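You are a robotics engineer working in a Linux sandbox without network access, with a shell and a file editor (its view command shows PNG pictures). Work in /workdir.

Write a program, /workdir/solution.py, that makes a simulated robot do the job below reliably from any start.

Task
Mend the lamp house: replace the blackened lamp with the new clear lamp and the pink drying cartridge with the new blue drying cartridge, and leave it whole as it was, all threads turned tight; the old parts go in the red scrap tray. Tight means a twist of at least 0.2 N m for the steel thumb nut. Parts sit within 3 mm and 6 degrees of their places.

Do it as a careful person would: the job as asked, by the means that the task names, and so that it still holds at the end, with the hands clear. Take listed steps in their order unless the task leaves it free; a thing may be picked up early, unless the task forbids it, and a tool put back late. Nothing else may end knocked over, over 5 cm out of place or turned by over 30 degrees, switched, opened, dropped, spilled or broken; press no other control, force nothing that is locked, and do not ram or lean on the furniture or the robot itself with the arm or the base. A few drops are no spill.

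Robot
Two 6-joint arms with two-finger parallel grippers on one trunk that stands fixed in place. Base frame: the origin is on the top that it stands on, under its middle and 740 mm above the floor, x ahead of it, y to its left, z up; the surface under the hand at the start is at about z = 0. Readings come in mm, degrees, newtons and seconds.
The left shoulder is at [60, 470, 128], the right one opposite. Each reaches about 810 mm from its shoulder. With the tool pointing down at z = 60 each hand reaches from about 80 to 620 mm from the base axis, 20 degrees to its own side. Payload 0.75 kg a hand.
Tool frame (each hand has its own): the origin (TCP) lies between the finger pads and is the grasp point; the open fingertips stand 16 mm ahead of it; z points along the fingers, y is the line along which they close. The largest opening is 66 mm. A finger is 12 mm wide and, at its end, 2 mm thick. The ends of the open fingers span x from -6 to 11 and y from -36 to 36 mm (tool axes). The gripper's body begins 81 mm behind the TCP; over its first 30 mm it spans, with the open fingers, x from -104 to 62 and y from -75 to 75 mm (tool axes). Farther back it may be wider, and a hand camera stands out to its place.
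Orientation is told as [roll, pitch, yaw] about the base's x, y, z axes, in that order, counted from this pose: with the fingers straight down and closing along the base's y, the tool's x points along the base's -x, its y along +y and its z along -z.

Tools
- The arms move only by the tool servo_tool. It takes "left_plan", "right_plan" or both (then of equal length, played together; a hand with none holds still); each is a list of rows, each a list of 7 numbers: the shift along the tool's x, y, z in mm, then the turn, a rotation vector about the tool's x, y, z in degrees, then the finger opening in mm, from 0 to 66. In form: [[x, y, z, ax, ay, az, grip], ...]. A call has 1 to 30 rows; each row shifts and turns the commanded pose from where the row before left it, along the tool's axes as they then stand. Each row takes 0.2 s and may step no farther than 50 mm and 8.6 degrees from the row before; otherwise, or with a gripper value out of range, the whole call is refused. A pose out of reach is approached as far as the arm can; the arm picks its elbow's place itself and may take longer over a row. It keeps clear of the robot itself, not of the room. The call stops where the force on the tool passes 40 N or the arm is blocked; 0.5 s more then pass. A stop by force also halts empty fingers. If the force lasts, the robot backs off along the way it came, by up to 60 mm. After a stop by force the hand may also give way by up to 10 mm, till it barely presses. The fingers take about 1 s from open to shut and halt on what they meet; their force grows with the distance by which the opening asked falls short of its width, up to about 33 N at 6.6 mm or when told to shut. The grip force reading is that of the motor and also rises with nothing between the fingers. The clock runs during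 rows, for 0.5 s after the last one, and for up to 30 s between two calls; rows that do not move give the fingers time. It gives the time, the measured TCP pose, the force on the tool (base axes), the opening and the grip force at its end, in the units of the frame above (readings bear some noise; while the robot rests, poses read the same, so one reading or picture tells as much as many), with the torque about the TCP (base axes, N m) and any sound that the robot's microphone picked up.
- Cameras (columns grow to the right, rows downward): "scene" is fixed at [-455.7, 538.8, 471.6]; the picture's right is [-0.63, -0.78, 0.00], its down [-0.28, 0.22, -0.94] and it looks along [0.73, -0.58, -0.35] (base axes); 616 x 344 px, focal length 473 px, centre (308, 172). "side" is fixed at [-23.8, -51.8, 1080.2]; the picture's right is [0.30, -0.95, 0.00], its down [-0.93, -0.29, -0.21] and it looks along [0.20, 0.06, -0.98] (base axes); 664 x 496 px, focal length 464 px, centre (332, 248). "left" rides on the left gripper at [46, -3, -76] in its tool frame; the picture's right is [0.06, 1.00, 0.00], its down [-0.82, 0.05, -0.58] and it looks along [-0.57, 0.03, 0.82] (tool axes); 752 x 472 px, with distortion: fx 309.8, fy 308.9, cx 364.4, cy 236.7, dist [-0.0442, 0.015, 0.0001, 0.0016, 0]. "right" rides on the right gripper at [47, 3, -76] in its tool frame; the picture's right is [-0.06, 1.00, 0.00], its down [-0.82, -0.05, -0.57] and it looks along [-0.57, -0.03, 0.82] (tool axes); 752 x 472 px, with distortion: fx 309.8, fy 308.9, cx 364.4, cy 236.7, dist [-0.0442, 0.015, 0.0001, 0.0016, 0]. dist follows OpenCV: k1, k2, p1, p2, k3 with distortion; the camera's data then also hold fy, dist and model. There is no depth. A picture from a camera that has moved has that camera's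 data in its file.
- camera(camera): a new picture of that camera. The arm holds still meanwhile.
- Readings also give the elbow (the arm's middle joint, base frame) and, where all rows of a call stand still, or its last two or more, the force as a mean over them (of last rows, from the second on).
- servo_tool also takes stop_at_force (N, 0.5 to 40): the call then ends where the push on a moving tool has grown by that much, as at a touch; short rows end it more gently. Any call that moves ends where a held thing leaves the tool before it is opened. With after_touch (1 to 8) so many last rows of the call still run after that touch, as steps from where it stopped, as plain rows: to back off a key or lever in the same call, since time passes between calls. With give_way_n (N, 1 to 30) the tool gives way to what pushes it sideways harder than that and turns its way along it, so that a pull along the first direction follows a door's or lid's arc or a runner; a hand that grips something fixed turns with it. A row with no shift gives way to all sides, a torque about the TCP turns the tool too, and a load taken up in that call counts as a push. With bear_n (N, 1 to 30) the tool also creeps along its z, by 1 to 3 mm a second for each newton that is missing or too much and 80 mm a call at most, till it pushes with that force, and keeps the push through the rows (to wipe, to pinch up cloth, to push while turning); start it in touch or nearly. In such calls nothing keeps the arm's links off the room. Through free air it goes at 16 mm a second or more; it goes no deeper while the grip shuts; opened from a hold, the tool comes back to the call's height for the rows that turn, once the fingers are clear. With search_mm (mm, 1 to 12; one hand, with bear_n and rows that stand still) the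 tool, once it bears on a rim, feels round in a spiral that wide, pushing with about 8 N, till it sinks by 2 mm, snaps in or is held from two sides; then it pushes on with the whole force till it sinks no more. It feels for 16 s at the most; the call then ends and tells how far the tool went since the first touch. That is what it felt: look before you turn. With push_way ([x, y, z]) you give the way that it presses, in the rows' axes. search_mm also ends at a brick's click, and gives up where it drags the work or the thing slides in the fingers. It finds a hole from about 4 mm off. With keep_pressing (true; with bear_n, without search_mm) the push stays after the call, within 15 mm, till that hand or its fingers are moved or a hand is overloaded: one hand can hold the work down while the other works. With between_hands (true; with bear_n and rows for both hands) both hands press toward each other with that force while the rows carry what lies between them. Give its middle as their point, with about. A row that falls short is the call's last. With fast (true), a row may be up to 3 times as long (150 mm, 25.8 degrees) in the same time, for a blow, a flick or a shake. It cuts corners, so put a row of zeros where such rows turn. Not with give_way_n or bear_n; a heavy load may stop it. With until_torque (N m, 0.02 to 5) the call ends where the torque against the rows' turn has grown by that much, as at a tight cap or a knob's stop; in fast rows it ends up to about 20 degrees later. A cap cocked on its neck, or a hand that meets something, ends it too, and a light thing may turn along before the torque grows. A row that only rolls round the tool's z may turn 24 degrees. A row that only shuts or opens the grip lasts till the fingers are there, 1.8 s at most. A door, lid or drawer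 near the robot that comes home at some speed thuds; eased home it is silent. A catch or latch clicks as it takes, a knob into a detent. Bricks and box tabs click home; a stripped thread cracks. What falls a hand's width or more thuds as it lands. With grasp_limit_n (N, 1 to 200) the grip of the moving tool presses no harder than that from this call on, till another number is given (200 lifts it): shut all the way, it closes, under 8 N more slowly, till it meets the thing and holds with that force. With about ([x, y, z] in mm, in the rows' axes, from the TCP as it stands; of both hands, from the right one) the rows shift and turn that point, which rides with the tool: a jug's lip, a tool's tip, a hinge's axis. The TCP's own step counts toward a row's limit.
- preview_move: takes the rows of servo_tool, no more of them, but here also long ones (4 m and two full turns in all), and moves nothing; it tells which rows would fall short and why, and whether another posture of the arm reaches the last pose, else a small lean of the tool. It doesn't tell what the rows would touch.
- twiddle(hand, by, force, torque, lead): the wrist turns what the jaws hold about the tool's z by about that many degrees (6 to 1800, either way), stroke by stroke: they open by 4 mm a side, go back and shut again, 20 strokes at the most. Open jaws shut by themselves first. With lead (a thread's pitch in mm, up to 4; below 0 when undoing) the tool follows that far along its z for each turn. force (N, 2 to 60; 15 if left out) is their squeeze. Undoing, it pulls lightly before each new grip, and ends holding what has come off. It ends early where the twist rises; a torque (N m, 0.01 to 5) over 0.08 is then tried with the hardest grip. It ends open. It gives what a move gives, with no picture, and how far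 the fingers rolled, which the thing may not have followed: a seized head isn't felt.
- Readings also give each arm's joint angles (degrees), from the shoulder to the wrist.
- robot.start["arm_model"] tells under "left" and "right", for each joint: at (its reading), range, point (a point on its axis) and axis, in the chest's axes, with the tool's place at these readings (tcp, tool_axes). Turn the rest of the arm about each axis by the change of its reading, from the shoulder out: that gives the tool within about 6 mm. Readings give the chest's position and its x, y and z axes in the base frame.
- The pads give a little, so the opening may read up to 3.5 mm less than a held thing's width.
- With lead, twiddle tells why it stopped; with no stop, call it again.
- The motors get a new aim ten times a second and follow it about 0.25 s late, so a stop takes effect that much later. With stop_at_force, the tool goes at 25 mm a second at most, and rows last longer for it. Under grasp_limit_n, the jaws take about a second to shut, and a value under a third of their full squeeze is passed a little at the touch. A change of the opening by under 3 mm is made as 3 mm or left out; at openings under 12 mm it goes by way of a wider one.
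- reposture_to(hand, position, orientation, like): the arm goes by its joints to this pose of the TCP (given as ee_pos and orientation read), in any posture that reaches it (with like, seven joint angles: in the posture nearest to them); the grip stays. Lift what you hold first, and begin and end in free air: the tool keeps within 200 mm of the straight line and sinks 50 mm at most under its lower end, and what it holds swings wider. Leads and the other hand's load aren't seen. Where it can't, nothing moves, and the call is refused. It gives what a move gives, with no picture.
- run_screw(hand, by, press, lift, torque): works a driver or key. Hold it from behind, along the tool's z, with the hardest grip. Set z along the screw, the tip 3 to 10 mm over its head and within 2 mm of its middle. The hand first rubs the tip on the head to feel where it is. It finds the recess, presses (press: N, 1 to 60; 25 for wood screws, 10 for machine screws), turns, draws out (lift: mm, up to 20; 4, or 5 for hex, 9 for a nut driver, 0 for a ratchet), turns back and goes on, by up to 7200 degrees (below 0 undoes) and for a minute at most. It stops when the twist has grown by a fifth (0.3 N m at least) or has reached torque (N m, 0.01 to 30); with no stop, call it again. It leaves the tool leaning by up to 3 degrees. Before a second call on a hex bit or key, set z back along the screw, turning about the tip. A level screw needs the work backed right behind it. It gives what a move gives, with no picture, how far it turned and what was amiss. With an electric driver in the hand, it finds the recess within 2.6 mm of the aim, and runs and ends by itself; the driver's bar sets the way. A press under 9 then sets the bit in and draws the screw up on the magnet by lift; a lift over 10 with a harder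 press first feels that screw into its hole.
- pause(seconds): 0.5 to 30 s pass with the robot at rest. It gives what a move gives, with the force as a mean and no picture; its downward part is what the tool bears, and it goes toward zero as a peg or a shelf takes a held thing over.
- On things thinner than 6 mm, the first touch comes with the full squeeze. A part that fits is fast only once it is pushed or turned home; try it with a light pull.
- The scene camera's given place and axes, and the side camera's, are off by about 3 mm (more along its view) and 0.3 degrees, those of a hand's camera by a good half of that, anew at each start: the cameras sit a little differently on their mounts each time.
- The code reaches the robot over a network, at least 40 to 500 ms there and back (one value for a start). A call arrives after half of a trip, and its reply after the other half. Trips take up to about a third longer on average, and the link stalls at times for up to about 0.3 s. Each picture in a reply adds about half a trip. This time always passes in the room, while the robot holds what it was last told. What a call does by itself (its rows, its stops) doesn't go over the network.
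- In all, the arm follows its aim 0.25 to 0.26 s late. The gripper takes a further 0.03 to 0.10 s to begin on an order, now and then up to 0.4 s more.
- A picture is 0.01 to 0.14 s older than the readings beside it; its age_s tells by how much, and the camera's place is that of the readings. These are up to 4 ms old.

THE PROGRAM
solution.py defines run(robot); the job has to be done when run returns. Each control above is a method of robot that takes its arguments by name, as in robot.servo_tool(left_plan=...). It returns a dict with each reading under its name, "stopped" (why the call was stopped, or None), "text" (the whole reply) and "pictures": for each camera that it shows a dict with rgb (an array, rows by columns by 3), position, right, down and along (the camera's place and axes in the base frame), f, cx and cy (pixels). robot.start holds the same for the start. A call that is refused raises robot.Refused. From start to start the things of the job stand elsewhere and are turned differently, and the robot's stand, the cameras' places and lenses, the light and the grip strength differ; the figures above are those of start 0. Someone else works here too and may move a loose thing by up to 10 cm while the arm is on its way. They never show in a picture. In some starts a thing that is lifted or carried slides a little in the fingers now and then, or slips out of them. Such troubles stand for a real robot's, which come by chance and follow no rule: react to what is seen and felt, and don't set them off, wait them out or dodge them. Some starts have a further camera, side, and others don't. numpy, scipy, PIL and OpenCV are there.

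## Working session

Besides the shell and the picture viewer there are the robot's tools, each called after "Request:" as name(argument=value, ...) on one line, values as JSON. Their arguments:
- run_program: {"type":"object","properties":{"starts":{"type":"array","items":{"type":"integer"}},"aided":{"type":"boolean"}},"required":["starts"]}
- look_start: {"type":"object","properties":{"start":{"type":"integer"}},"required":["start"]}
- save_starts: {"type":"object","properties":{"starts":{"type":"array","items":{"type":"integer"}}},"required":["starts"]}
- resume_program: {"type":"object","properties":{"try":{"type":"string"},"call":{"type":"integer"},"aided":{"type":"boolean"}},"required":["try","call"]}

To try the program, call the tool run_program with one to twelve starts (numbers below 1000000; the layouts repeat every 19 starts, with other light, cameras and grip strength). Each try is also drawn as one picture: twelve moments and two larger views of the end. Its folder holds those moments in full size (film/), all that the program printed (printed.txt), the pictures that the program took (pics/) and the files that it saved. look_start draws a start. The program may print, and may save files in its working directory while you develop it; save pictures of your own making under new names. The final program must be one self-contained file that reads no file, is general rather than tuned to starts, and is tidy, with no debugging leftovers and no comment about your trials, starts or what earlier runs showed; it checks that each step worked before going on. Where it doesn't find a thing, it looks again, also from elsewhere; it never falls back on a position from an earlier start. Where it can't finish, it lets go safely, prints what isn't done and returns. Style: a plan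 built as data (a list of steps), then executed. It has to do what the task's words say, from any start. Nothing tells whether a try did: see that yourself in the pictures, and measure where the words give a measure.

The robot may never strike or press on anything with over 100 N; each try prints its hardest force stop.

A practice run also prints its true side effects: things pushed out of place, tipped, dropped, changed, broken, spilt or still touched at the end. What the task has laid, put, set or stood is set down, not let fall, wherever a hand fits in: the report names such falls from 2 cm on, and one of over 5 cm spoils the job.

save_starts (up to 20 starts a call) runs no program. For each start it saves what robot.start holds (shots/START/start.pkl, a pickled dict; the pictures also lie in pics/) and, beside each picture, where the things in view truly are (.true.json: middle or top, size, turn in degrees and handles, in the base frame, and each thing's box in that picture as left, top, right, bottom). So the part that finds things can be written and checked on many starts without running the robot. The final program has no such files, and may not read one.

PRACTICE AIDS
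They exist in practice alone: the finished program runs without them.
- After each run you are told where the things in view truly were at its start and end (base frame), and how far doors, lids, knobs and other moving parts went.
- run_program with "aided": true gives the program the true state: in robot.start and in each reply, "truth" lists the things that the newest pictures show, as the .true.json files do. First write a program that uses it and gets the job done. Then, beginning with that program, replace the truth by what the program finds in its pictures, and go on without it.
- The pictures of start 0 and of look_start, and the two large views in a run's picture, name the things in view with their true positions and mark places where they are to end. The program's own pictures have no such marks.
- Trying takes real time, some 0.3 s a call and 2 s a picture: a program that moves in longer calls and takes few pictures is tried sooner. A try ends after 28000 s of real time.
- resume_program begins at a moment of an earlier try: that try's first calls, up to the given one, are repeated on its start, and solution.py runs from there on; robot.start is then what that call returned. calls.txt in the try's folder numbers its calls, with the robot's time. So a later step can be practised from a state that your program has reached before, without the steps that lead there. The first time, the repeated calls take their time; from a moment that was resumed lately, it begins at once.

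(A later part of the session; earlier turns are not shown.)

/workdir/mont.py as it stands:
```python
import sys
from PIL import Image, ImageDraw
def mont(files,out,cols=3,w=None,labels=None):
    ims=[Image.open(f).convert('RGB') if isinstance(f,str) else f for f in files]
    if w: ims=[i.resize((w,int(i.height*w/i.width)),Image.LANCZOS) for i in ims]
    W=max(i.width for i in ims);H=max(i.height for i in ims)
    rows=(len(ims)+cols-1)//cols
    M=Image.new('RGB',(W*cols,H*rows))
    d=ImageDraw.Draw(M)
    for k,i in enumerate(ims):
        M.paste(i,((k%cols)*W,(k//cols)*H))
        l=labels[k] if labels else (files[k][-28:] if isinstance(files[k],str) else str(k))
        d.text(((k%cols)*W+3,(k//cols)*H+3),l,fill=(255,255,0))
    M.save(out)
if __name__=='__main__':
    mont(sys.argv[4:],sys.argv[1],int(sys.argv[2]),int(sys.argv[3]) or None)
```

Request:
run_program(starts=[68,71,74,81,82,84,86,45,58,76,78,79], aided=true)

```text
start 68: the program ran to its end; ended at 1553 s after 784 calls; force stops 1, the hardest at 40 N; side effects: none; picture: runs/055_start68/film.png
truly, at the start (base frame, mm): lamp house base middle [459.0, -74.0, 52.0], turned 55.0 degrees; lamp hood middle [455.0, -71.0, 75.0], turned 55.0 degrees; blue drying cartridge middle [222.0, 245.0, 10.0], turned -103.0 degrees; clear lamp middle [424.0, 88.0, 14.0], turned 28.0 degrees; steel thumb nut middle [427.0, -110.0, 104.0], turned 55.0 degrees; steel thumb nut middle [483.0, -32.0, 104.0], turned 55.0 degrees; lamp scrap top [470.0, 240.0, 4.0], turned 90.0 degrees; leaflet middle [186.0, -118.0, 133.0], turned 86.0 degrees; spares holder middle [320.0, 240.0, 10.0], turned 90.0 degrees; red scrap tray middle [470.0, 240.0, 15.0], turned 90.0 degrees
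truly, at the end (base frame, mm): lamp house base middle [459.0, -74.0, 52.0], turned 66.0 degrees; lamp hood middle [454.0, -71.0, 75.0], turned 66.0 degrees; blue drying cartridge middle [463.0, -54.0, 54.0], turned 81.0 degrees; clear lamp middle [448.0, -88.0, 59.0], turned -89.0 degrees; steel thumb nut middle [435.0, -116.0, 104.0], turned 59.0 degrees; steel thumb nut middle [474.0, -29.0, 104.0], turned -10.0 degrees; blackened lamp middle [471.0, 203.0, 18.0], turned -122.0 degrees; pink drying cartridge middle [449.0, 276.0, 14.0], turned 31.0 degrees; lamp scrap top [469.0, 240.0, 4.0], turned 90.0 degrees; spares holder middle [320.0, 240.0, 10.0], turned 90.0 degrees; leaflet middle [186.0, -118.0, 133.0], turned 86.0 degrees; red scrap tray middle [469.0, 240.0, 15.0], turned 90.0 degrees
DONE
calls 784 wall 1768 cpu 146

start 71: the program ran to its end; ended at 1266 s after 665 calls; force stops 0; side effects: none; picture: runs/055_start71/film.png
truly, at the start (base frame, mm): lamp house base middle [81.0, 188.0, 52.0], turned -19.0 degrees; lamp hood middle [82.0, 193.0, 75.0], turned -19.0 degrees; blue drying cartridge middle [172.0, -78.0, 10.0], turned 97.0 degrees; clear lamp middle [234.0, -24.0, 14.0], turned 80.0 degrees; steel thumb nut middle [37.0, 209.0, 104.0], turned -19.0 degrees; steel thumb nut middle [128.0, 177.0, 104.0], turned -19.0 degrees; lamp scrap top [30.0, -240.0, 4.0], turned -90.0 degrees; spares holder middle [180.0, -240.0, 10.0], turned -90.0 degrees; leaflet middle [431.0, 13.0, 133.0], turned -84.0 degrees; leaflet middle [389.0, -890.0, 133.0], turned -90.0 degrees
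truly, at the end (base frame, mm): lamp house base middle [84.0, 194.0, 52.0], turned -17.0 degrees; lamp hood middle [86.0, 198.0, 75.0], turned -17.0 degrees; steel thumb nut middle [132.0, 185.0, 104.0], turned -133.0 degrees; steel thumb nut middle [40.0, 213.0, 104.0], turned 87.0 degrees; blackened lamp middle [14.0, -202.0, 18.0], turned -21.0 degrees; pink drying cartridge middle [30.0, -269.0, 14.0], turned 0.0 degrees; lamp scrap top [30.0, -235.0, 4.0], turned -90.0 degrees; spares holder middle [180.0, -240.0, 10.0], turned -90.0 degrees
put on and tighten a thumb nut: the thumb nut has moved
DONE
calls 665 wall 1550 cpu 144

start 74: the program ran to its end; ended at 1279 s after 655 calls; force stops 0; side effects: none; picture: runs/055_start74/film.png
truly, at the start (base frame, mm): lamp house base middle [142.0, 55.0, 52.0], turned -100.0 degrees; lamp hood middle [147.0, 54.0, 75.0], turned -100.0 degrees; blue drying cartridge middle [275.0, -144.0, 10.0], turned 106.0 degrees; clear lamp middle [262.0, -52.0, 14.0], turned 1.0 degrees; steel thumb nut middle [155.0, 101.0, 104.0], turned -100.0 degrees; steel thumb nut middle [138.0, 7.0, 104.0], turned -100.0 degrees; lamp scrap top [30.0, -240.0, 4.0], turned -90.0 degrees; leaflet middle [413.0, 112.0, 133.0], turned -88.0 degrees; spares holder middle [180.0, -240.0, 10.0], turned -90.0 degrees; red scrap tray middle [30.0, -240.0, 15.0], turned -90.0 degrees
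truly, at the end (base frame, mm): lamp house base middle [136.0, 58.0, 52.0], turned -105.0 degrees; lamp hood middle [141.0, 56.0, 75.0], turned -105.0 degrees; steel thumb nut middle [128.0, 10.0, 104.0], turned 13.0 degrees; steel thumb nut middle [153.0, 103.0, 104.0], turned 19.0 degrees; blackened lamp middle [6.0, -208.0, 18.0], turned -41.0 degrees; pink drying cartridge middle [46.0, -288.0, 14.0], turned 60.0 degrees; lamp scrap top [27.0, -235.0, 4.0], turned -91.0 degrees; spares holder middle [180.0, -240.0, 10.0], turned -90.0 degrees
put on and tighten a thumb nut: the thumb nut is not where it was
DONE
calls 655 wall 1578 cpu 166

start 81: the program ran to its end; ended at 1270 s after 674 calls; force stops 0; side effects: none; picture: runs/055_start81/film.png
truly, at the start (base frame, mm): lamp house base middle [167.0, 101.0, 52.0], turned -129.0 degrees; lamp hood middle [170.0, 98.0, 75.0], turned -129.0 degrees; blue drying cartridge middle [127.0, -155.0, 10.0], turned 87.0 degrees; clear lamp middle [276.0, -67.0, 14.0], turned 124.0 degrees; steel thumb nut middle [201.0, 135.0, 104.0], turned -129.0 degrees; steel thumb nut middle [141.0, 60.0, 104.0], turned -129.0 degrees; lamp scrap top [30.0, -240.0, 4.0], turned -90.0 degrees; leaflet middle [431.0, -30.0, 133.0], turned -87.0 degrees; spares holder middle [180.0, -240.0, 10.0], turned -90.0 degrees; red scrap tray middle [30.0, -240.0, 15.0], turned -90.0 degrees
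truly, at the end (base frame, mm): lamp house base middle [162.0, 106.0, 52.0], turned -130.0 degrees; lamp hood middle [166.0, 102.0, 75.0], turned -131.0 degrees; steel thumb nut middle [135.0, 66.0, 104.0], turned -55.0 degrees; steel thumb nut middle [197.0, 140.0, 104.0], turned -29.0 degrees; blackened lamp middle [27.0, -208.0, 18.0], turned -99.0 degrees; pink drying cartridge middle [34.0, -276.0, 14.0], turned -180.0 degrees; lamp scrap top [30.0, -240.0, 4.0], turned -90.0 degrees; spares holder middle [180.0, -240.0, 10.0], turned -90.0 degrees; red scrap tray middle [30.0, -240.0, 15.0], turned -90.0 degrees
put on and tighten a thumb nut: a thumb nut does not take the thread
DONE
calls 674 wall 1584 cpu 140

start 82: the program ran to its end; ended at 1409 s after 672 calls; force stops 0; side effects: none; picture: runs/055_start82/film.png
truly, at the start (base frame, mm): lamp house base middle [139.0, 7.0, 52.0], turned 74.0 degrees; lamp hood middle [134.0, 8.0, 75.0], turned 74.0 degrees; blue drying cartridge middle [74.0, -135.0, 10.0], turned -136.0 degrees; clear lamp middle [-105.0, 161.0, 14.0], turned 116.0 degrees; steel thumb nut middle [121.0, -38.0, 104.0], turned 74.0 degrees; steel thumb nut middle [148.0, 54.0, 104.0], turned 74.0 degrees; lamp scrap top [170.0, 240.0, 4.0], turned 90.0 degrees; red scrap tray middle [170.0, 240.0, 15.0], turned 90.0 degrees; spares holder middle [20.0, 240.0, 10.0], turned 90.0 degrees
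truly, at the end (base frame, mm): lamp house base middle [139.0, 5.0, 52.0], turned 74.0 degrees; lamp hood middle [134.0, 7.0, 75.0], turned 75.0 degrees; steel thumb nut middle [121.0, -40.0, 104.0], turned 158.0 degrees; steel thumb nut middle [147.0, 53.0, 104.0], turned -138.0 degrees; blackened lamp middle [191.0, 272.0, 18.0], turned -39.0 degrees; pink drying cartridge middle [151.0, 186.0, 14.0], turned -57.0 degrees; lamp scrap top [170.0, 240.0, 4.0], turned 90.0 degrees; red scrap tray middle [170.0, 240.0, 15.0], turned 90.0 degrees
put on and tighten a thumb nut: the thumb nut has moved
DONE
calls 672 wall 1625 cpu 133

start 84: the program ran to its end; ended at 1345 s after 659 calls; force stops 0; side effects: none; picture: runs/055_start84/film.png
truly, at the start (base frame, mm): lamp house base middle [45.0, 164.0, 52.0], turned -49.0 degrees; lamp hood middle [48.0, 167.0, 75.0], turned -49.0 degrees; blue drying cartridge middle [129.0, 3.0, 10.0], turned -142.0 degrees; clear lamp middle [290.0, 19.0, 14.0], turned 14.0 degrees; steel thumb nut middle [17.0, 203.0, 104.0], turned -49.0 degrees; steel thumb nut middle [80.0, 131.0, 104.0], turned -49.0 degrees; lamp scrap top [30.0, -240.0, 4.0], turned -90.0 degrees; spares holder middle [180.0, -240.0, 10.0], turned -90.0 degrees; leaflet middle [389.0, -890.0, 133.0], turned -90.0 degrees
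truly, at the end (base frame, mm): lamp house base middle [47.0, 166.0, 52.0], turned -49.0 degrees; lamp hood middle [51.0, 169.0, 75.0], turned -49.0 degrees; steel thumb nut middle [83.0, 134.0, 104.0], turned 20.0 degrees; steel thumb nut middle [20.0, 206.0, 104.0], turned 43.0 degrees; blackened lamp middle [26.0, -207.0, 18.0], turned -98.0 degrees; pink drying cartridge middle [33.0, -276.0, 14.0], turned 1.0 degrees; lamp scrap top [30.0, -240.0, 4.0], turned -90.0 degrees; spares holder middle [180.0, -240.0, 10.0], turned -90.0 degrees; red scrap tray middle [30.0, -240.0, 15.0], turned -90.0 degrees
DONE
calls 659 wall 1600 cpu 137

start 86: the program ran to its end; ended at 1388 s after 647 calls; force stops 0; side effects: none; picture: runs/055_start86/film.png
truly, at the start (base frame, mm): lamp house base middle [59.0, 188.0, 52.0], turned -100.0 degrees; lamp hood middle [64.0, 187.0, 75.0], turned -100.0 degrees; blue drying cartridge middle [158.0, 32.0, 10.0], turned -149.0 degrees; clear lamp middle [342.0, -182.0, 14.0], turned 7.0 degrees; steel thumb nut middle [72.0, 234.0, 104.0], turned -100.0 degrees; steel thumb nut middle [55.0, 140.0, 104.0], turned -100.0 degrees; lamp scrap top [30.0, -240.0, 4.0], turned -90.0 degrees; spares holder middle [180.0, -240.0, 10.0], turned -90.0 degrees; leaflet middle [367.0, 124.0, 133.0], turned -106.0 degrees; leaflet middle [389.0, -890.0, 133.0], turned -90.0 degrees
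truly, at the end (base frame, mm): lamp house base middle [59.0, 189.0, 52.0], turned -102.0 degrees; lamp hood middle [64.0, 188.0, 75.0], turned -102.0 degrees; steel thumb nut middle [54.0, 141.0, 104.0], turned 16.0 degrees; steel thumb nut middle [73.0, 235.0, 104.0], turned 24.0 degrees; blackened lamp middle [30.0, -267.0, 18.0], turned 170.0 degrees; pink drying cartridge middle [15.0, -198.0, 14.0], turned 151.0 degrees; lamp scrap top [33.0, -233.0, 4.0], turned -91.0 degrees; spares holder middle [180.0, -240.0, 10.0], turned -90.0 degrees; leaflet middle [367.0, 124.0, 133.0], turned -106.0 degrees; red scrap tray middle [33.0, -233.0, 15.0], turned -91.0 degrees
DONE
calls 647 wall 1632 cpu 137

start 45: the program ran to its end; ended at 1632 s after 675 calls; force stops 0; side effects: none; picture: runs/055_start45/film.png
truly, at the start (base frame, mm): lamp house base middle [28.0, -171.0, 52.0], turned 73.0 degrees; lamp hood middle [24.0, -170.0, 75.0], turned 73.0 degrees; blue drying cartridge middle [117.0, 8.0, 10.0], turned -109.0 degrees; clear lamp middle [-109.0, 11.0, 14.0], turned -116.0 degrees; steel thumb nut middle [10.0, -216.0, 104.0], turned 73.0 degrees; steel thumb nut middle [37.0, -124.0, 104.0], turned 73.0 degrees; lamp scrap top [70.0, 240.0, 4.0], turned 90.0 degrees
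truly, at the end (base frame, mm): lamp house base middle [30.0, -175.0, 52.0], turned 73.0 degrees; lamp hood middle [26.0, -173.0, 75.0], turned 73.0 degrees; blue drying cartridge middle [31.0, -153.0, 54.0], turned 57.0 degrees; clear lamp middle [21.0, -190.0, 59.0], turned -141.0 degrees; steel thumb nut middle [11.0, -220.0, 104.0], turned 149.0 degrees; steel thumb nut middle [40.0, -128.0, 104.0], turned 123.0 degrees; blackened lamp middle [78.0, 190.0, 18.0], turned 176.0 degrees; pink drying cartridge middle [51.0, 287.0, 14.0], turned -120.0 degrees; lamp scrap top [68.0, 225.0, 4.0], turned 90.0 degrees; red scrap tray middle [68.0, 225.0, 15.0], turned 90.0 degrees
DONE
calls 675 wall 1742 cpu 147

start 58: the program ran to its end; ended at 1378 s after 637 calls; force stops 0; side effects: none; picture: runs/055_start58/film.png
truly, at the start (base frame, mm): lamp house base middle [185.0, 109.0, 52.0], turned -24.0 degrees; lamp hood middle [188.0, 114.0, 75.0], turned -24.0 degrees; blue drying cartridge middle [63.0, -77.0, 10.0], turned -68.0 degrees; clear lamp middle [159.0, -95.0, 14.0], turned 153.0 degrees; steel thumb nut middle [144.0, 133.0, 104.0], turned -24.0 degrees; steel thumb nut middle [231.0, 95.0, 104.0], turned -24.0 degrees; lamp scrap top [80.0, -240.0, 4.0], turned -90.0 degrees; leaflet middle [437.0, -71.0, 133.0], turned -88.0 degrees; spares holder middle [230.0, -240.0, 10.0], turned -90.0 degrees; red scrap tray middle [80.0, -240.0, 15.0], turned -90.0 degrees
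truly, at the end (base frame, mm): lamp house base middle [187.0, 115.0, 52.0], turned -22.0 degrees; lamp hood middle [189.0, 120.0, 75.0], turned -22.0 degrees; steel thumb nut middle [233.0, 102.0, 104.0], turned 126.0 degrees; steel thumb nut middle [145.0, 138.0, 104.0], turned 58.0 degrees; blackened lamp middle [82.0, -192.0, 18.0], turned 9.0 degrees; pink drying cartridge middle [80.0, -261.0, 14.0], turned -1.0 degrees; lamp scrap top [79.0, -227.0, 4.0], turned -91.0 degrees; spares holder middle [230.0, -240.0, 10.0], turned -90.0 degrees; red scrap tray middle [79.0, -227.0, 15.0], turned -91.0 degrees
DONE
calls 637 wall 1593 cpu 135

start 76: the program ran to its end; ended at 1571 s after 729 calls; force stops 0; side effects: none; picture: runs/055_start76/film.png
truly, at the start (base frame, mm): lamp house base middle [140.0, 173.0, 52.0], turned -88.0 degrees; lamp hood middle [145.0, 173.0, 75.0], turned -88.0 degrees; blue drying cartridge middle [168.0, -30.0, 10.0], turned 14.0 degrees; clear lamp middle [237.0, -293.0, 14.0], turned 1.0 degrees; steel thumb nut middle [144.0, 221.0, 104.0], turned -88.0 degrees; steel thumb nut middle [147.0, 125.0, 104.0], turned -88.0 degrees; lamp scrap top [30.0, -240.0, 4.0], turned -90.0 degrees; spares holder middle [189.0, -295.0, 10.0], turned -63.0 degrees; leaflet middle [405.0, 113.0, 133.0], turned -78.0 degrees; leaflet middle [389.0, -890.0, 133.0], turned -90.0 degrees
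truly, at the end (base frame, mm): lamp house base middle [140.0, 173.0, 52.0], turned -102.0 degrees; lamp hood middle [145.0, 172.0, 75.0], turned -103.0 degrees; steel thumb nut middle [135.0, 125.0, 104.0], turned 16.0 degrees; steel thumb nut middle [155.0, 219.0, 104.0], turned 57.0 degrees; blackened lamp middle [33.0, -268.0, 18.0], turned 8.0 degrees; pink drying cartridge middle [13.0, -198.0, 14.0], turned 150.0 degrees; lamp scrap top [30.0, -233.0, 4.0], turned -90.0 degrees; spares holder middle [187.0, -296.0, 10.0], turned -65.0 degrees; leaflet middle [405.0, 113.0, 133.0], turned -78.0 degrees; red scrap tray middle [30.0, -233.0, 15.0], turned -90.0 degrees
put the pink cartridge in the tray: the lamp house is not where it was
put the pink cartridge in the tray: the right arm was stopped: it is blocked
put the pink cartridge in the tray: the lamp house has moved
put on the hood: the left arm was stopped: stopped in row 6 (left hand): the held thing left the tool; the commanded pose is now the measured one
DONE
calls 729 wall 1814 cpu 173

start 78: the program ran to its end; ended at 1426 s after 646 calls; force stops 0; side effects: none; picture: runs/055_start78/film.png
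truly, at the start (base frame, mm): lamp house base middle [127.0, 194.0, 52.0], turned -101.0 degrees; lamp hood middle [131.0, 193.0, 75.0], turned -101.0 degrees; blue drying cartridge middle [107.0, 38.0, 10.0], turned -1.0 degrees; clear lamp middle [90.0, -118.0, 14.0], turned -124.0 degrees; steel thumb nut middle [140.0, 240.0, 104.0], turned -101.0 degrees; steel thumb nut middle [123.0, 146.0, 104.0], turned -101.0 degrees; lamp scrap top [30.0, -240.0, 4.0], turned -90.0 degrees; spares holder middle [180.0, -240.0, 10.0], turned -90.0 degrees; leaflet middle [378.0, -68.0, 133.0], turned -88.0 degrees; leaflet middle [389.0, -890.0, 133.0], turned -90.0 degrees
truly, at the end (base frame, mm): lamp house base middle [127.0, 195.0, 52.0], turned -101.0 degrees; lamp hood middle [132.0, 193.0, 75.0], turned -101.0 degrees; steel thumb nut middle [122.0, 147.0, 104.0], turned 43.0 degrees; steel thumb nut middle [141.0, 241.0, 104.0], turned 6.0 degrees; blackened lamp middle [26.0, -276.0, 18.0], turned 171.0 degrees; pink drying cartridge middle [27.0, -210.0, 14.0], turned -91.0 degrees; lamp scrap top [30.0, -240.0, 4.0], turned -90.0 degrees; spares holder middle [180.0, -240.0, 10.0], turned -90.0 degrees; red scrap tray middle [30.0, -240.0, 15.0], turned -90.0 degrees
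DONE
calls 646 wall 1663 cpu 143

start 79: the program ran to its end; ended at 1261 s after 674 calls; force stops 0; side effects: none; picture: runs/055_start79/film.png
truly, at the start (base frame, mm): lamp house base middle [175.0, 71.0, 52.0], turned -64.0 degrees; lamp hood middle [180.0, 73.0, 75.0], turned -64.0 degrees; blue drying cartridge middle [257.0, -110.0, 10.0], turned 161.0 degrees; clear lamp middle [175.0, -81.0, 14.0], turned 24.0 degrees; steel thumb nut middle [159.0, 117.0, 104.0], turned -64.0 degrees; steel thumb nut middle [201.0, 30.0, 104.0], turned -64.0 degrees; lamp scrap top [30.0, -240.0, 4.0], turned -90.0 degrees; leaflet middle [404.0, 73.0, 133.0], turned -89.0 degrees; spares holder middle [180.0, -240.0, 10.0], turned -90.0 degrees; red scrap tray middle [30.0, -240.0, 15.0], turned -90.0 degrees
truly, at the end (base frame, mm): lamp house base middle [172.0, 72.0, 52.0], turned -67.0 degrees; lamp hood middle [177.0, 74.0, 75.0], turned -67.0 degrees; steel thumb nut middle [196.0, 29.0, 104.0], turned 66.0 degrees; steel thumb nut middle [158.0, 118.0, 104.0], turned 29.0 degrees; blackened lamp middle [29.0, -279.0, 18.0], turned -99.0 degrees; pink drying cartridge middle [30.0, -206.0, 14.0], turned -90.0 degrees; lamp scrap top [30.0, -240.0, 4.0], turned -90.0 degrees; spares holder middle [180.0, -240.0, 10.0], turned -90.0 degrees; red scrap tray middle [30.0, -240.0, 15.0], turned -90.0 degrees
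put on and tighten a thumb nut: a thumb nut does not take the thread
DONE
calls 674 wall 1586 cpu 143
```

```bash
cd /workdir && grep -h TRUTH runs/055_*/log.txt | cut -d' ' -f3- | tr '\n' ' '; echo; grep -n "\] !.*limit\|route\|slid" runs/055_start68/log.txt | cut -c1-200; n=$(grep -n "passed its limit" runs/055_start68/log.txt | head -1 | cut -d: -f1); sed -n "$((n-12)),$((n+5))p" runs/055_start68/log.txt | cut -c1-200; echo; sed -n '/STEP 11/,/STEP 12/p' runs/055_start76/log.txt | cut -c1-170 | head -50
```

```text
[(54.0, 0), (59.0, 0)] [(54.0, 1), (59.0, 0)] [(54.0, 3), (59.0, 0)] [(54.0, 3), (59.0, 0)] [(54.0, 0), (59.0, 0)] [(54.0, 0), (59.0, 0)] [(54.0, 0), (59.0, 0)] [(54.0, 0), (59.0, 0)] [(54.0, 0), (59.0, 0)] [(54.0, 0), (59.0, 0)] [(54.0, 1), (59.0, 0)] [(54.0, 0), (59.0, 0)] [(54.0, 0), (59.0, 0)] [(54.0, 1), (59.0, 0)] 
70:[65|080] slid [431.4 -97.   -0.1] [432.2 -97.8   0.5] p[431.3 -99.6 119.9] w9.3 F[19.4 16.5  0. ] M[-0.06, 0.12, 0.09] 
71:[66|080] slid [ 401.7 -121.    -0.1] [ 402.4 -122.6    0.4] p[ 401.3 -124.4  119.8] w9.3 F[17.  14.1  0.1] M[-0.12, 0.17, 0.03] 
174:[251|284] route right 402 [14.  35.  45.3 35. ]
352:[505|540] !  stopped in row 5 (right hand): the force on the tool passed its limit at 40 N (the readings are from after the
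365:[521|563] route right 157 [44.8 35.  45.9 35. ]
511:[773|819] slid [408.2 -97.6   0. ] [405.9 -98.8   0.5] p[ 406.8 -100.6  119.8] w9.3 F[-18.4 -17.1  -4.9] M[-0.16, -0.02, -0.03] 
512:[774|819] slid [417.2 -96.2  -0.1] [414.1 -96.7   0.7] p[414.2 -98.3 120. ] w9.3 F[-22.  -13.4  -3.8] M[0.02, 0.03, -0.09] 
513:[775|819] slid [430.5 -86.   -0.2] [430.4 -86.4   0.8] p[430.7 -88.5 120.1] w9.3 F[-18.9 -16.6  -7. ] M[0.06, -0.33, 0.02] 
514:[776|819] slid [439.5 -84.6  -0.3] [438.8 -84.5   1.1] p[438.6 -85.8 120.4] w9.3 F[-20.9 -12.3  -4.4] M[0.22, 0.05, -0.07] 
515:[777|819] slid [452.8 -74.4  -0.4] [452.6 -75.    1. ] p[452.9 -77.3 120.3] w9.3 F[-20.9 -16.3  -5.9] M[-0.17, -0.25, 0.02] 
516:[778|819] slid [461.7 -73.   -0.6] [460.6 -73.4   1.4] p[460.6 -74.7 120.7] w9.3 F[-24.6 -15.8  -3.4] M[0.11, 0.1, -0.05] 
[486|513] short 7.79 [10.2 -7.2 -3. ]
[487|528] refit lamp house fit 0.44/180 [ 7.2  5.9 -0.5] [-0.4  1.   5.1] @[ 400.3 -107.4   -0.5]
[487|528] refit lamp house fit 0.75/303 [7.3 7.5 0.7] [ 0.1 -0.   6.9] @[ 399.1 -106.6    0.7]
[489|528] short 7.39 [-6.8 -9.6 -2.7]
[490|531] refit lamp house fit 0.78/472 [ 0.2  0.7 -0.1] [ 0.   0.3 -0.9] @[ 398.5 -106.1   -0.1]
[499|540] refit lamp house fit 0.77/419 [ 0.8 -0.4  0.1] [-0.1  0.1 -0.1] @[ 399.2 -105.5    0.1]
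[499|540] miss [-0.7 -0.3  1.2]
[500|540] work 4 9.34 p[409.3 -87.7  95.2] w0.0 F[4.7 4.4 6.3] M[-0.12, 0.15, 0.03] 
[501|540] work 4 8.98 p[410.3 -87.8  94.9] w0.0 F[ 3.7  1.7 12. ] M[-0.11, 0.2, 0.05] 
[502|540] work 11 8.93 p[410.4 -87.9  94.9] w0.0 F[-2.9 -5.1 17.3] M[-0.01, 0.04, -0.03] 
[503|540] work 17 8.93 p[410.5 -88.   94.9] w0.0 F[-4.  -6.5 25.5] M[0.14, 0.2, -0.01] 
[504|540] work 23 9.13 p[410.3 -88.6  95.1] w0.0 F[-5.1 -9.2 29. ] M[0.2, 0.17, -0.01] 
[505|540] !  stopped in row 5 (right hand): the force on the tool passed its limit at 40 N (the readings are from after the
[505|540] work 29 9.33 p[410.4 -87.5  95.3] w0.0 F[ 0.4 -0.5 -0.6] M[0.05, 0.01, 0.01] 
[507|540] pressed 1.33 0
[507|540] STEP 13 put on the hood cpu 125 wall 1284
[509|550] TRUTH [(54.0, 3), (59.0, 0)]
[509|551] plan hood right g0 c0.0->[ 399. -105.   30.]H 1.57

[332|370] STEP 11 put the pink cartridge in the tray cpu 107 wall 1009
[334|372] plan pink cartridge right g46 c0.7->[  67. -175.   15.]T 8.90
[336|372] short 14.21 [-1.9 -8.4  0.4]
[337|375] refit lamp house fit 0.79/299 [ 0.  -0.3 -0.4] [-0.1 -0.3 -0. ] @[136.1 169.3  -0.4]
[337|375] refit hood fit 1.00/66 [ 0.3  0.5 -0.9] [ 0.  -0.  -0.2] @[ -1.6 241.7  -0.9] T:err[-4.6  0.7 -0.9] tilt 0.0/0
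[337|375] refit thumb nut fit 0.90/143 [ 0.6 -1.3 -1.2] [0.2 0.1 0. ] @[240.1 212.6  -1.2] T:err[-2.9  0.5 -1.7] tilt 0.2/0
[337|375] refit thumb nut fit 0.64/134 [-0.5 -0.3 -2.1] [-0.2  0.1 -0. ] @[240.5 213.5  19.1] T:err[-2.5  1.5  1.6] tilt 179.8/0
[337|375] approach 17.20 3.00
[338|375] short 21.64 [  0.7 -15.1   4.5]
[339|375] short 21.37 [ 8.4 -5.6  1.8]
[340|375] short 13.94 [12.6 -2.7  1.8]
[341|375] short 10.04 [10.1 -2.8  1.7]
[342|380] refit lamp house fit 0.14/61 [-3.1 -5.8 -0.6] [0.6 0.1 1.8] @[130.  172.   -0.6]
[342|380] refit lamp house fit 0.35/148 [ -5.2 -16.    1.1] [-0.1 -0.6 -0.8] @[119.7 173.4   1.1]
[342|380] search lamp house 0 [126.4 171.  107. ] 0.63
[342|380] refit lamp house fit 0.21/91 [ 5.3 -0.3  1.5] [-0.1  0.6  0. ] @[125.1 176.1   1.5]
[342|380] search lamp house 0 [108.2 154.4  73.1] 0.61
[342|380] refit lamp house fit 0.19/66 [-11.7  -0.4   1. ] [-0.1 -0.4  1.6] @[105.2 143.1   1. ]
[342|380] search lamp house 0 [170.5 169.1  76.7] 0.60
[342|380] refit lamp house fit 0.16/55 [-2.6  0.4 -0.1] [-0.1  0.1  0.9] @[169.5 166.6  -0.1]
[342|380] search lamp house 0 [101.6 117.6  74.8] 0.55
[342|380] refit lamp house fit 0.32/100 [16.5 -3.3 -0.1] [ 0. -0.  6.] @[109.1 132.6  -0.1]
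[342|380] search lamp house 0 [170.2 132.9 142.4] 0.54
[342|380] refit lamp house fit 0.13/26 [-6.7  4.3 -0.7] [-0.1  0.   1.9] @[172.9 125.4  -0.7]
[342|380] search lamp house 0 [83.5 94.7 66.3] 0.54
[342|380] refit lamp house fit 0.20/31 [ 4.  -7.3 -0.4] [-0.1 -0.1  3.5] @[91.8 95.3 -0.4]
[342|380] search lamp house 0 [ 97.  176.3 133. ] 0.53
[342|380] refit lamp house fit 0.21/84 [ 8.2 -2.2  3. ] [ 0.1  0.3 -0.5] @[ 93.  183.8   3. ]
[342|380] search lamp house 0 [123.7 130.6  46.1] 0.51
[342|380] refit lamp house fit 0.12/38 [-0.7 -0.4  0.9] [ 0.  -0.1  0.6] @[123.6 129.8   0.9]
[342|380] HITCH the lamp house is not where it was
[344|382] search lamp house 0 [121.6 178.1  86.7] 1.26
[346|382] short 15.03 [3.5 1.4 3. ]
[348|386] refit lamp house fit 0.44/292 [ -1.5 -20.1  -1.9] [-0.  -0.7 -6. ] @[115.9 169.5  -1.9]
[348|386] search lamp house 0 [113.4 169.4  82.9] 0.70
[348|386] refit lamp house fit 0.57/368 [-0.3 -0.  -0.6] [-0.2  0.1  0.1] @[113.9 171.7  -0.6]
[348|386] search lamp house 0 [124.7 218.2  81.7] 0.64
[348|386] refit lamp house fit 0.56/315 [-12.5   2.4  -1.3] [-0.2 -0.  -2.6] @[120.5 206.2  -1.3]
[348|386] search lamp house 0 [119.7 196.1  76.8] 0.61
[348|386] refit lamp house fit 0.57/321 [ 9.7  1.6 -1.3] [-0.2  0.2  2.3] @[120.4 205.9  -1.3]
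[348|386] search lamp house 0 [ 75.6 205.4 167.4] 0.63
[348|386] refit lamp house fit 0.18/101 [-9.4 20.3  0. ] [-0.3  0.2  1.6] @[ 80.3 183.5   0. ]
[348|386] search lamp house 0 [-84.5  47.5  36.3] 0.56
[348|386] refit lamp house fit 0.03/14 [-2.8 -2.2  0.3] [ 0.  -0.   0.3] @[-85.4  44.1   0.3]
[348|386] search lamp house 0 [146.9 233.4  57.4] 0.56
[348|386] refit lamp house fit 0.15/63 [-3.2 -2.8  0.2] [ 0.  -0.1 -1.4] @[147.5 229.2   0.2]
[348|386] search lamp house 0 [291.6  27.  107.8] 0.52
[348|386] refit lamp house fit 0.12/52 [ -1.8 -17.1   0.8] [ 0.5 -0.1  1.8] @[308.4  30.5   0.8]
[348|386] search lamp house 0 [285.8  51.6 107.2] 0.53
[348|386] refit lamp house fit 0.11/54 [  6.1 -15.1   0.6] [0.3 0.2 0.1] @[298.5  61.9   0.6]
```

```bash
cd /workdir && for s in 71 74 82; do echo == $s; grep -B7 -A3 HITCH runs/055_start$s/log.txt | cut -c1-170 | tr -s ' '; done; for s in 81 79; do echo == $s; grep -B7 -A1 HITCH runs/055_start$s/log.txt | cut -c1-170| tr -s ' '; done
```

```text
== 71
[463|494] work 2 2.49 p[ 84. 191.5 117.7] w9.4 F[-0.2 -2.6 7.3] M[0.07, -0.22, -0.04] 
[464|494] work 4 2.28 p[ 84. 191.6 117.5] w9.4 F[0.7 2.9 9.1] M[-0.04, 0.1, -0.02] 
[468|506] refit lamp house fit 0.77/215 [-0.1 0.1 -0.2] [ 0.2 -0.2 -0.3] @[ 82.2 192.4 -0.2]
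[468|506] STEP 14 put on and tighten a thumb nut cpu 126 wall 1161
[470|508] plan thumb nut left g135 c0.5->[214. 97. 13.] 18.60
[472|510] refit thumb nut fit 0.88/138 [-0.5 1.7 -1.8] [0.1 0.2 0. ] @[-30.2 121.5 -1.8] T:err[-3.2 -1.5 -2.3] tilt 0.3/0
[472|510] refit thumb nut fit 0.59/121 [ 0.6 1.8 -2.1] [-0.2 0.2 -0. ] @[-30. 121.5 19.1] T:err[-2.9 -1.5 1.6] tilt 179.7/0
[472|510] HITCH the thumb nut has moved
[474|512] plan thumb nut left g0 c0.0->[ 36. 208. 96.]H 0.70
[476|514] refit thumb nut fit 0.76/116 [ 1. 0.3 -1.2] [ 0.1 -0. 0. ] @[-30.7 120.5 -1.2] T:err[-3.7 -2.4 -1.7] tilt 0.1/0
[476|514] refit thumb nut fit 0.50/101 [-1.4 0.3 -2.2] [-0.1 -0.1 -0. ] @[-31. 120.3 19.2] T:err[-4. -2.8 1.7] tilt 179.9/0
== 74
[464|504] search thumb nut 0 [ 23.1 105.1 36. ] 0.34
[464|504] search thumb nut 1 [-108.2 190.3 223.1] 0.45
[464|504] refit thumb nut fit 0.17/20 [ 0.9 5.1 10. ] [ 3.9 0. -0. ] @[-112.8 193. 13.6] T:err[-145.6 67.8 4.6] tilt 90.0/0
[464|504] search thumb nut 2 [ 23. 104.3 351.5] 0.31
[464|504] search thumb nut 0 [ 23.1 105.1 36. ] 0.34
[464|504] search thumb nut 1 [-109.6 215.1 308.1] 0.25
[464|504] search thumb nut 2 [ 23. 104.3 351.5] 0.31
[464|504] HITCH the thumb nut is not where it was
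[466|506] search thumb nut 0 [-163.9 251.5 319.4] 0.60
[468|508] search thumb nut 0 [-130.6 263.3 316.4] 0.83
[468|508] refit thumb nut fit 0.13/20 [10.5 -4.5 -0.2] [ 0. 0. -0.] @[-126.1 252.8 -0.2] T:err[-153.1 133.8 -0.7] tilt 0.0/0
== 82
[573|618] refit thumb nut fit 0.92/146 [ 5.3 3.3 -1.1] [-0.1 0.1 -0. ] @[ -18.5 -305.2 -1.1] T:err[-6.5 0.8 -1.6] tilt 0.2/0
[573|618] refit thumb nut fit 0.59/123 [-5. 2.9 -2.7] [ 0. 0.1 -0. ] @[ -18.3 -304.7 19.7] T:err[-6.3 1.3 2.2] tilt 179.9/0
[573|618] search thumb nut 1 [ -19.7 -301.6 124.3] 0.83
[573|618] refit thumb nut fit 0.35/67 [-1.5 -0.7 -7.3] [ 8. 0. -0.] @[ -11.3 -315.1 11.2] T:err[-5. -2.8 2.2] tilt 90.0/0
[573|618] search thumb nut 2 [ -14.8 -300.2 21.7] 0.76
[573|618] refit thumb nut fit 0.92/144 [-5.3 -3.3 -1.1] [ 0.1 -0.1 -0. ] @[ -18.5 -305.2 -1.1] T:err[-6.5 0.8 -1.6] tilt 0.2/0
[573|618] refit thumb nut fit 0.59/122 [ 5. -3. -2.8] [-0.1 -0.1 -0. ] @[ -18.3 -304.8 19.8] T:err[-6.3 1.2 2.3] tilt 179.9/0
[573|618] HITCH the thumb nut has moved
[575|620] plan thumb nut right g0 c0.0->[137. 56. 97.]H 4.63
[577|622] refit thumb nut fit 0.87/134 [-0.8 -0.3 -0.4] [-0. -0. 0.] @[ -17.9 -304.7 -0.4] T:err[-5.8 1.3 -0.9] tilt 0.0/0
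[577|622] refit thumb nut fit 0.58/118 [ 0.8 -0.6 -3.2] [ 0.1 -0. -0. ] @[ -17.9 -304.4 20.2] T:err[-5.9 1.7 2.7] tilt 179.9/0
== 81
[494|534] refit lamp house fit 0.86/142 [ 0.3 0.7 -0.2] [ 0.6 -0.1 0. ] @[169.3 101.1 -0.2]
[494|534] miss [-0.1 -0.8 -0. ]
[494|534] mark mount
[495|534] work 2 11.35 p[196.7 143.6 127. ] w24.3 F[-0.8 -0.3 4.8] M[0.04, -0.06, 0.08] 
[496|534] work 2 11.35 p[196.7 143.4 127. ] w24.3 F[-0.9 -0.8 10.8] M[0.22, 0.1, -0.05] 
[497|534] first stroke 328.97 -0.94 p[198.9 141.3 126.1] w24.3 F[ 2.4 -3.7 6.6] M[0.1, 0.08, 0.15] 
[498|534] tug 5.75 p[195.9 146.9 131.8] w24.3 F[ 0.8 -0.2 -4.2] M[-0.08, -0.07, 0.11] 
[500|534] HITCH a thumb nut does not take the thread
[503|544] plan thumb nut left g0 c0.0->[199. 139. 96.]H 2.55
== 79
[499|538] refit lamp house fit 0.99/103 [-0.2 0.5 0.1] [0.7 0.1 0.1] @[176.3 71.9 0.1]
[499|538] miss [0.7 0.1 0.1]
[499|538] mark mount
[500|538] work 2 11.97 p[154.5 118.3 128. ] w24.1 F[-0.2 1. 3.8] M[-0.09, -0.02, -0.02] 
[501|538] work 2 11.98 p[154.5 118.3 128. ] w24.1 F[ 0.2 -1.4 10.9] M[0.17, 0.03, -0.01] 
[502|538] first stroke 329.08 -2.51 p[155. 118.7 125.5] w24.1 F[ 1.8 -3.5 4.8] M[0.06, 0.05, 0.13] 
[503|538] tug 6.25 p[153.2 122.7 131.7] w24.1 F[ 0.1 -0.7 -5.3] M[-0.08, -0.1, 0.06] 
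[505|538] HITCH a thumb nut does not take the thread
[508|548] plan thumb nut left g0 c0.0->[156. 115. 96.]H 2.53
```

```bash
cd /workdir && P=runs/055_start76/pics; ls $P | grep png | sed -n '/^37[0-9]\|^38[0-9]/p' | tr '\n' ' '; python3 mont.py v/a.png 2 700 $P/375_right.png $P/380_right.png $P/372_side.png $P/382_side.png; sed -n '/STEP 11/,/STEP 12/p' runs/055_start76/log.txt | cut -c1-150 | tr -s ' ' | sed -n '50,200p' | grep -v "search\|refit lamp house fit 0.[0-3]"
```

```text
370_left.png 371_scene.png 372_side.png 375_right.png 380_right.png 381_scene.png 382_side.png 386_left.png 387_scene.png 388_side.png [350|388] plan pink cartridge right g46 c0.0->[ 50. -205. 15.]T 8.34
[353|388] short 24.92 [ 4.2 -23.5 9.1]
[353|388] HITCH the right arm was stopped: it is blocked
[356|394] plan pink cartridge left g46 c0.7->[ -6. -243. 15.]T 9.82
[360|398] refit lamp house fit 0.84/457 [29.8 -1.8 0.2] [ 0.1 0.4 -1.2] @[113. 177. 0.2]
[360|398] HITCH the lamp house has moved
[362|400] plan pink cartridge left g55 c1.0->[ -6. -225. 15.]T 9.92
[364|402] refit lamp house fit 0.65/388 [ 0.6 -0.6 0.5] [ 0. 0.3 -0.4] @[112.3 176.5 0.5]
[364|402] refit hood fit 0.99/97 [ 1.2 0.2 -0.5] [ 0.2 0. -0. ] @[ -1.4 240.5 -0.5] T:err[-4.5 -0.5 -0.5] tilt 0.2/0
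[364|402] refit thumb nut fit 0.00/0 [0. 0. 0.] [0. 0. 0.] @[240.1 212.5 0. ] T:err[-2.9 0.5 -0.5] tilt 0.0/0
[364|402] refit thumb nut fit 0.00/0 [0. 0. 0.] [0. 0. 0.] @[240.1 212.5 17. ] T:err[-2.9 0.5 -0.5] tilt 180.0/0
[364|402] approach 25.35 0.04
[366|404] refit lamp house fit 0.61/294 [0.3 0.3 0.6] [-0.1 0.2 0.2] @[112.5 176.2 0.6]
[368|406] refit lamp house fit 0.61/255 [ 0.3 -0.3 0.5] [-0.2 0.1 0. ] @[112.1 175.9 0.5]
[368|406] miss [-0.5 -0.1 0.5]
[369|406] grip pink cartridge 18.50
[370|406] work 5 14.80 p[118.5 153. 62.9] w18.5 F[ 2.8 -3.6 -13.3] M[-0.13, -0.1, -0.03] 
[371|406] work 9 11.62 p[118.6 152.6 66.2] w18.5 F[ 2.6 -5.8 -14.5] M[0.03, -0.31, -0.02] 
[372|406] work 9 8.37 p[118.5 152.9 69.4] w18.5 F[ 2.3 -2.3 -13.5] M[-0.1, -0.32, -0.08] 
[373|406] work 9 -1.97 p[116.9 151.8 79.6] w18.5 F[ 0.3 1.1 -5. ] M[-0.14, -0.12, -0.05] 
[376|414] in hand pink cartridge fit 0.71/70 [2.6 0.1 0. ] [-0.1 -2.8 -0. ] @[108.9 157.2 117.3] T:err[-3.2 -1.5 0.3] tilt 2.7/0
[378|416] in hand pink cartridge fit 0.77/77 [-0.3 -0.1 -0.3] [ 0.1 -0. 0. ] @[ -4. -225.1 62.8] T:err[-4.1 -2.2 1.2] tilt 89.2/87
[378|416] refit tray fit 0.99/91 [-4.1 0.3 0.4] [-0. -0.1 -0.1] @[ 25.9 -244.7 0.4]
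[380|416] short 8.65 [-0.4 -8.3 -0.9]
[383|416] work 1.50 15.43 p[ 10.1 -196.9 40.6] w18.3 F[-0.6 14. 0.6] M[0.02, 0.05, 0.04] 
[384|416] work 1.50 12.12 p[ 10.7 -199.4 37.1] w18.3 F[0.1 3.4 2.9] M[0.11, 0.03, 0.09] 
[385|416] work 1.50 9.77 p[ 11. -200.1 34.7] w18.3 F[0.4 1.9 2.8] M[0.1, -0.04, 0.05] 
[386|416] work 1.50 6.72 p[ 11. -200.3 31.5] w18.3 F[-0.1 -4.8 2.6] M[0.15, -0.03, -0.01] 
[387|416] work 1.50 4.32 p[ 11.1 -200.4 29.1] w18.5 F[-0.8 1.1 2.7] M[0.09, 0.01, 0.0] 
[388|416] work 1.50 3.88 p[ 11.1 -200.7 28.7] w18.5 F[-0.6 -2.6 2.2] M[0.11, -0.03, 0.02] 
[389|416] work 3 1.94 p[ 11.1 -200.3 26.7] w18.5 F[-0.7 -1.5 3.9] M[0.06, 0.02, 0.04] 
[390|416] work 3 2.00 p[ 11. -200.5 26.7] w18.5 F[0.3 2.3 4.5] M[0.01, 0.04, -0.07] 
[390|416] set down pink cartridge 2.12 p[ 11. -200.5 26.7] w18.5 F[0.3 2.3 4.5] M[0.01, 0.04, -0.07] 
[394|433] refit pink cartridge fit 0.87/107 [-0.2 -1.9 6.2] [-0.5 -0.1 -0. ] @[ -3.7 -221.8 13.7] T:err[-4.4 -3.2 -0.4] tilt 90.1/90
[394|433] STEP 12 fit the blue cartridge cpu 131 wall 1157
```

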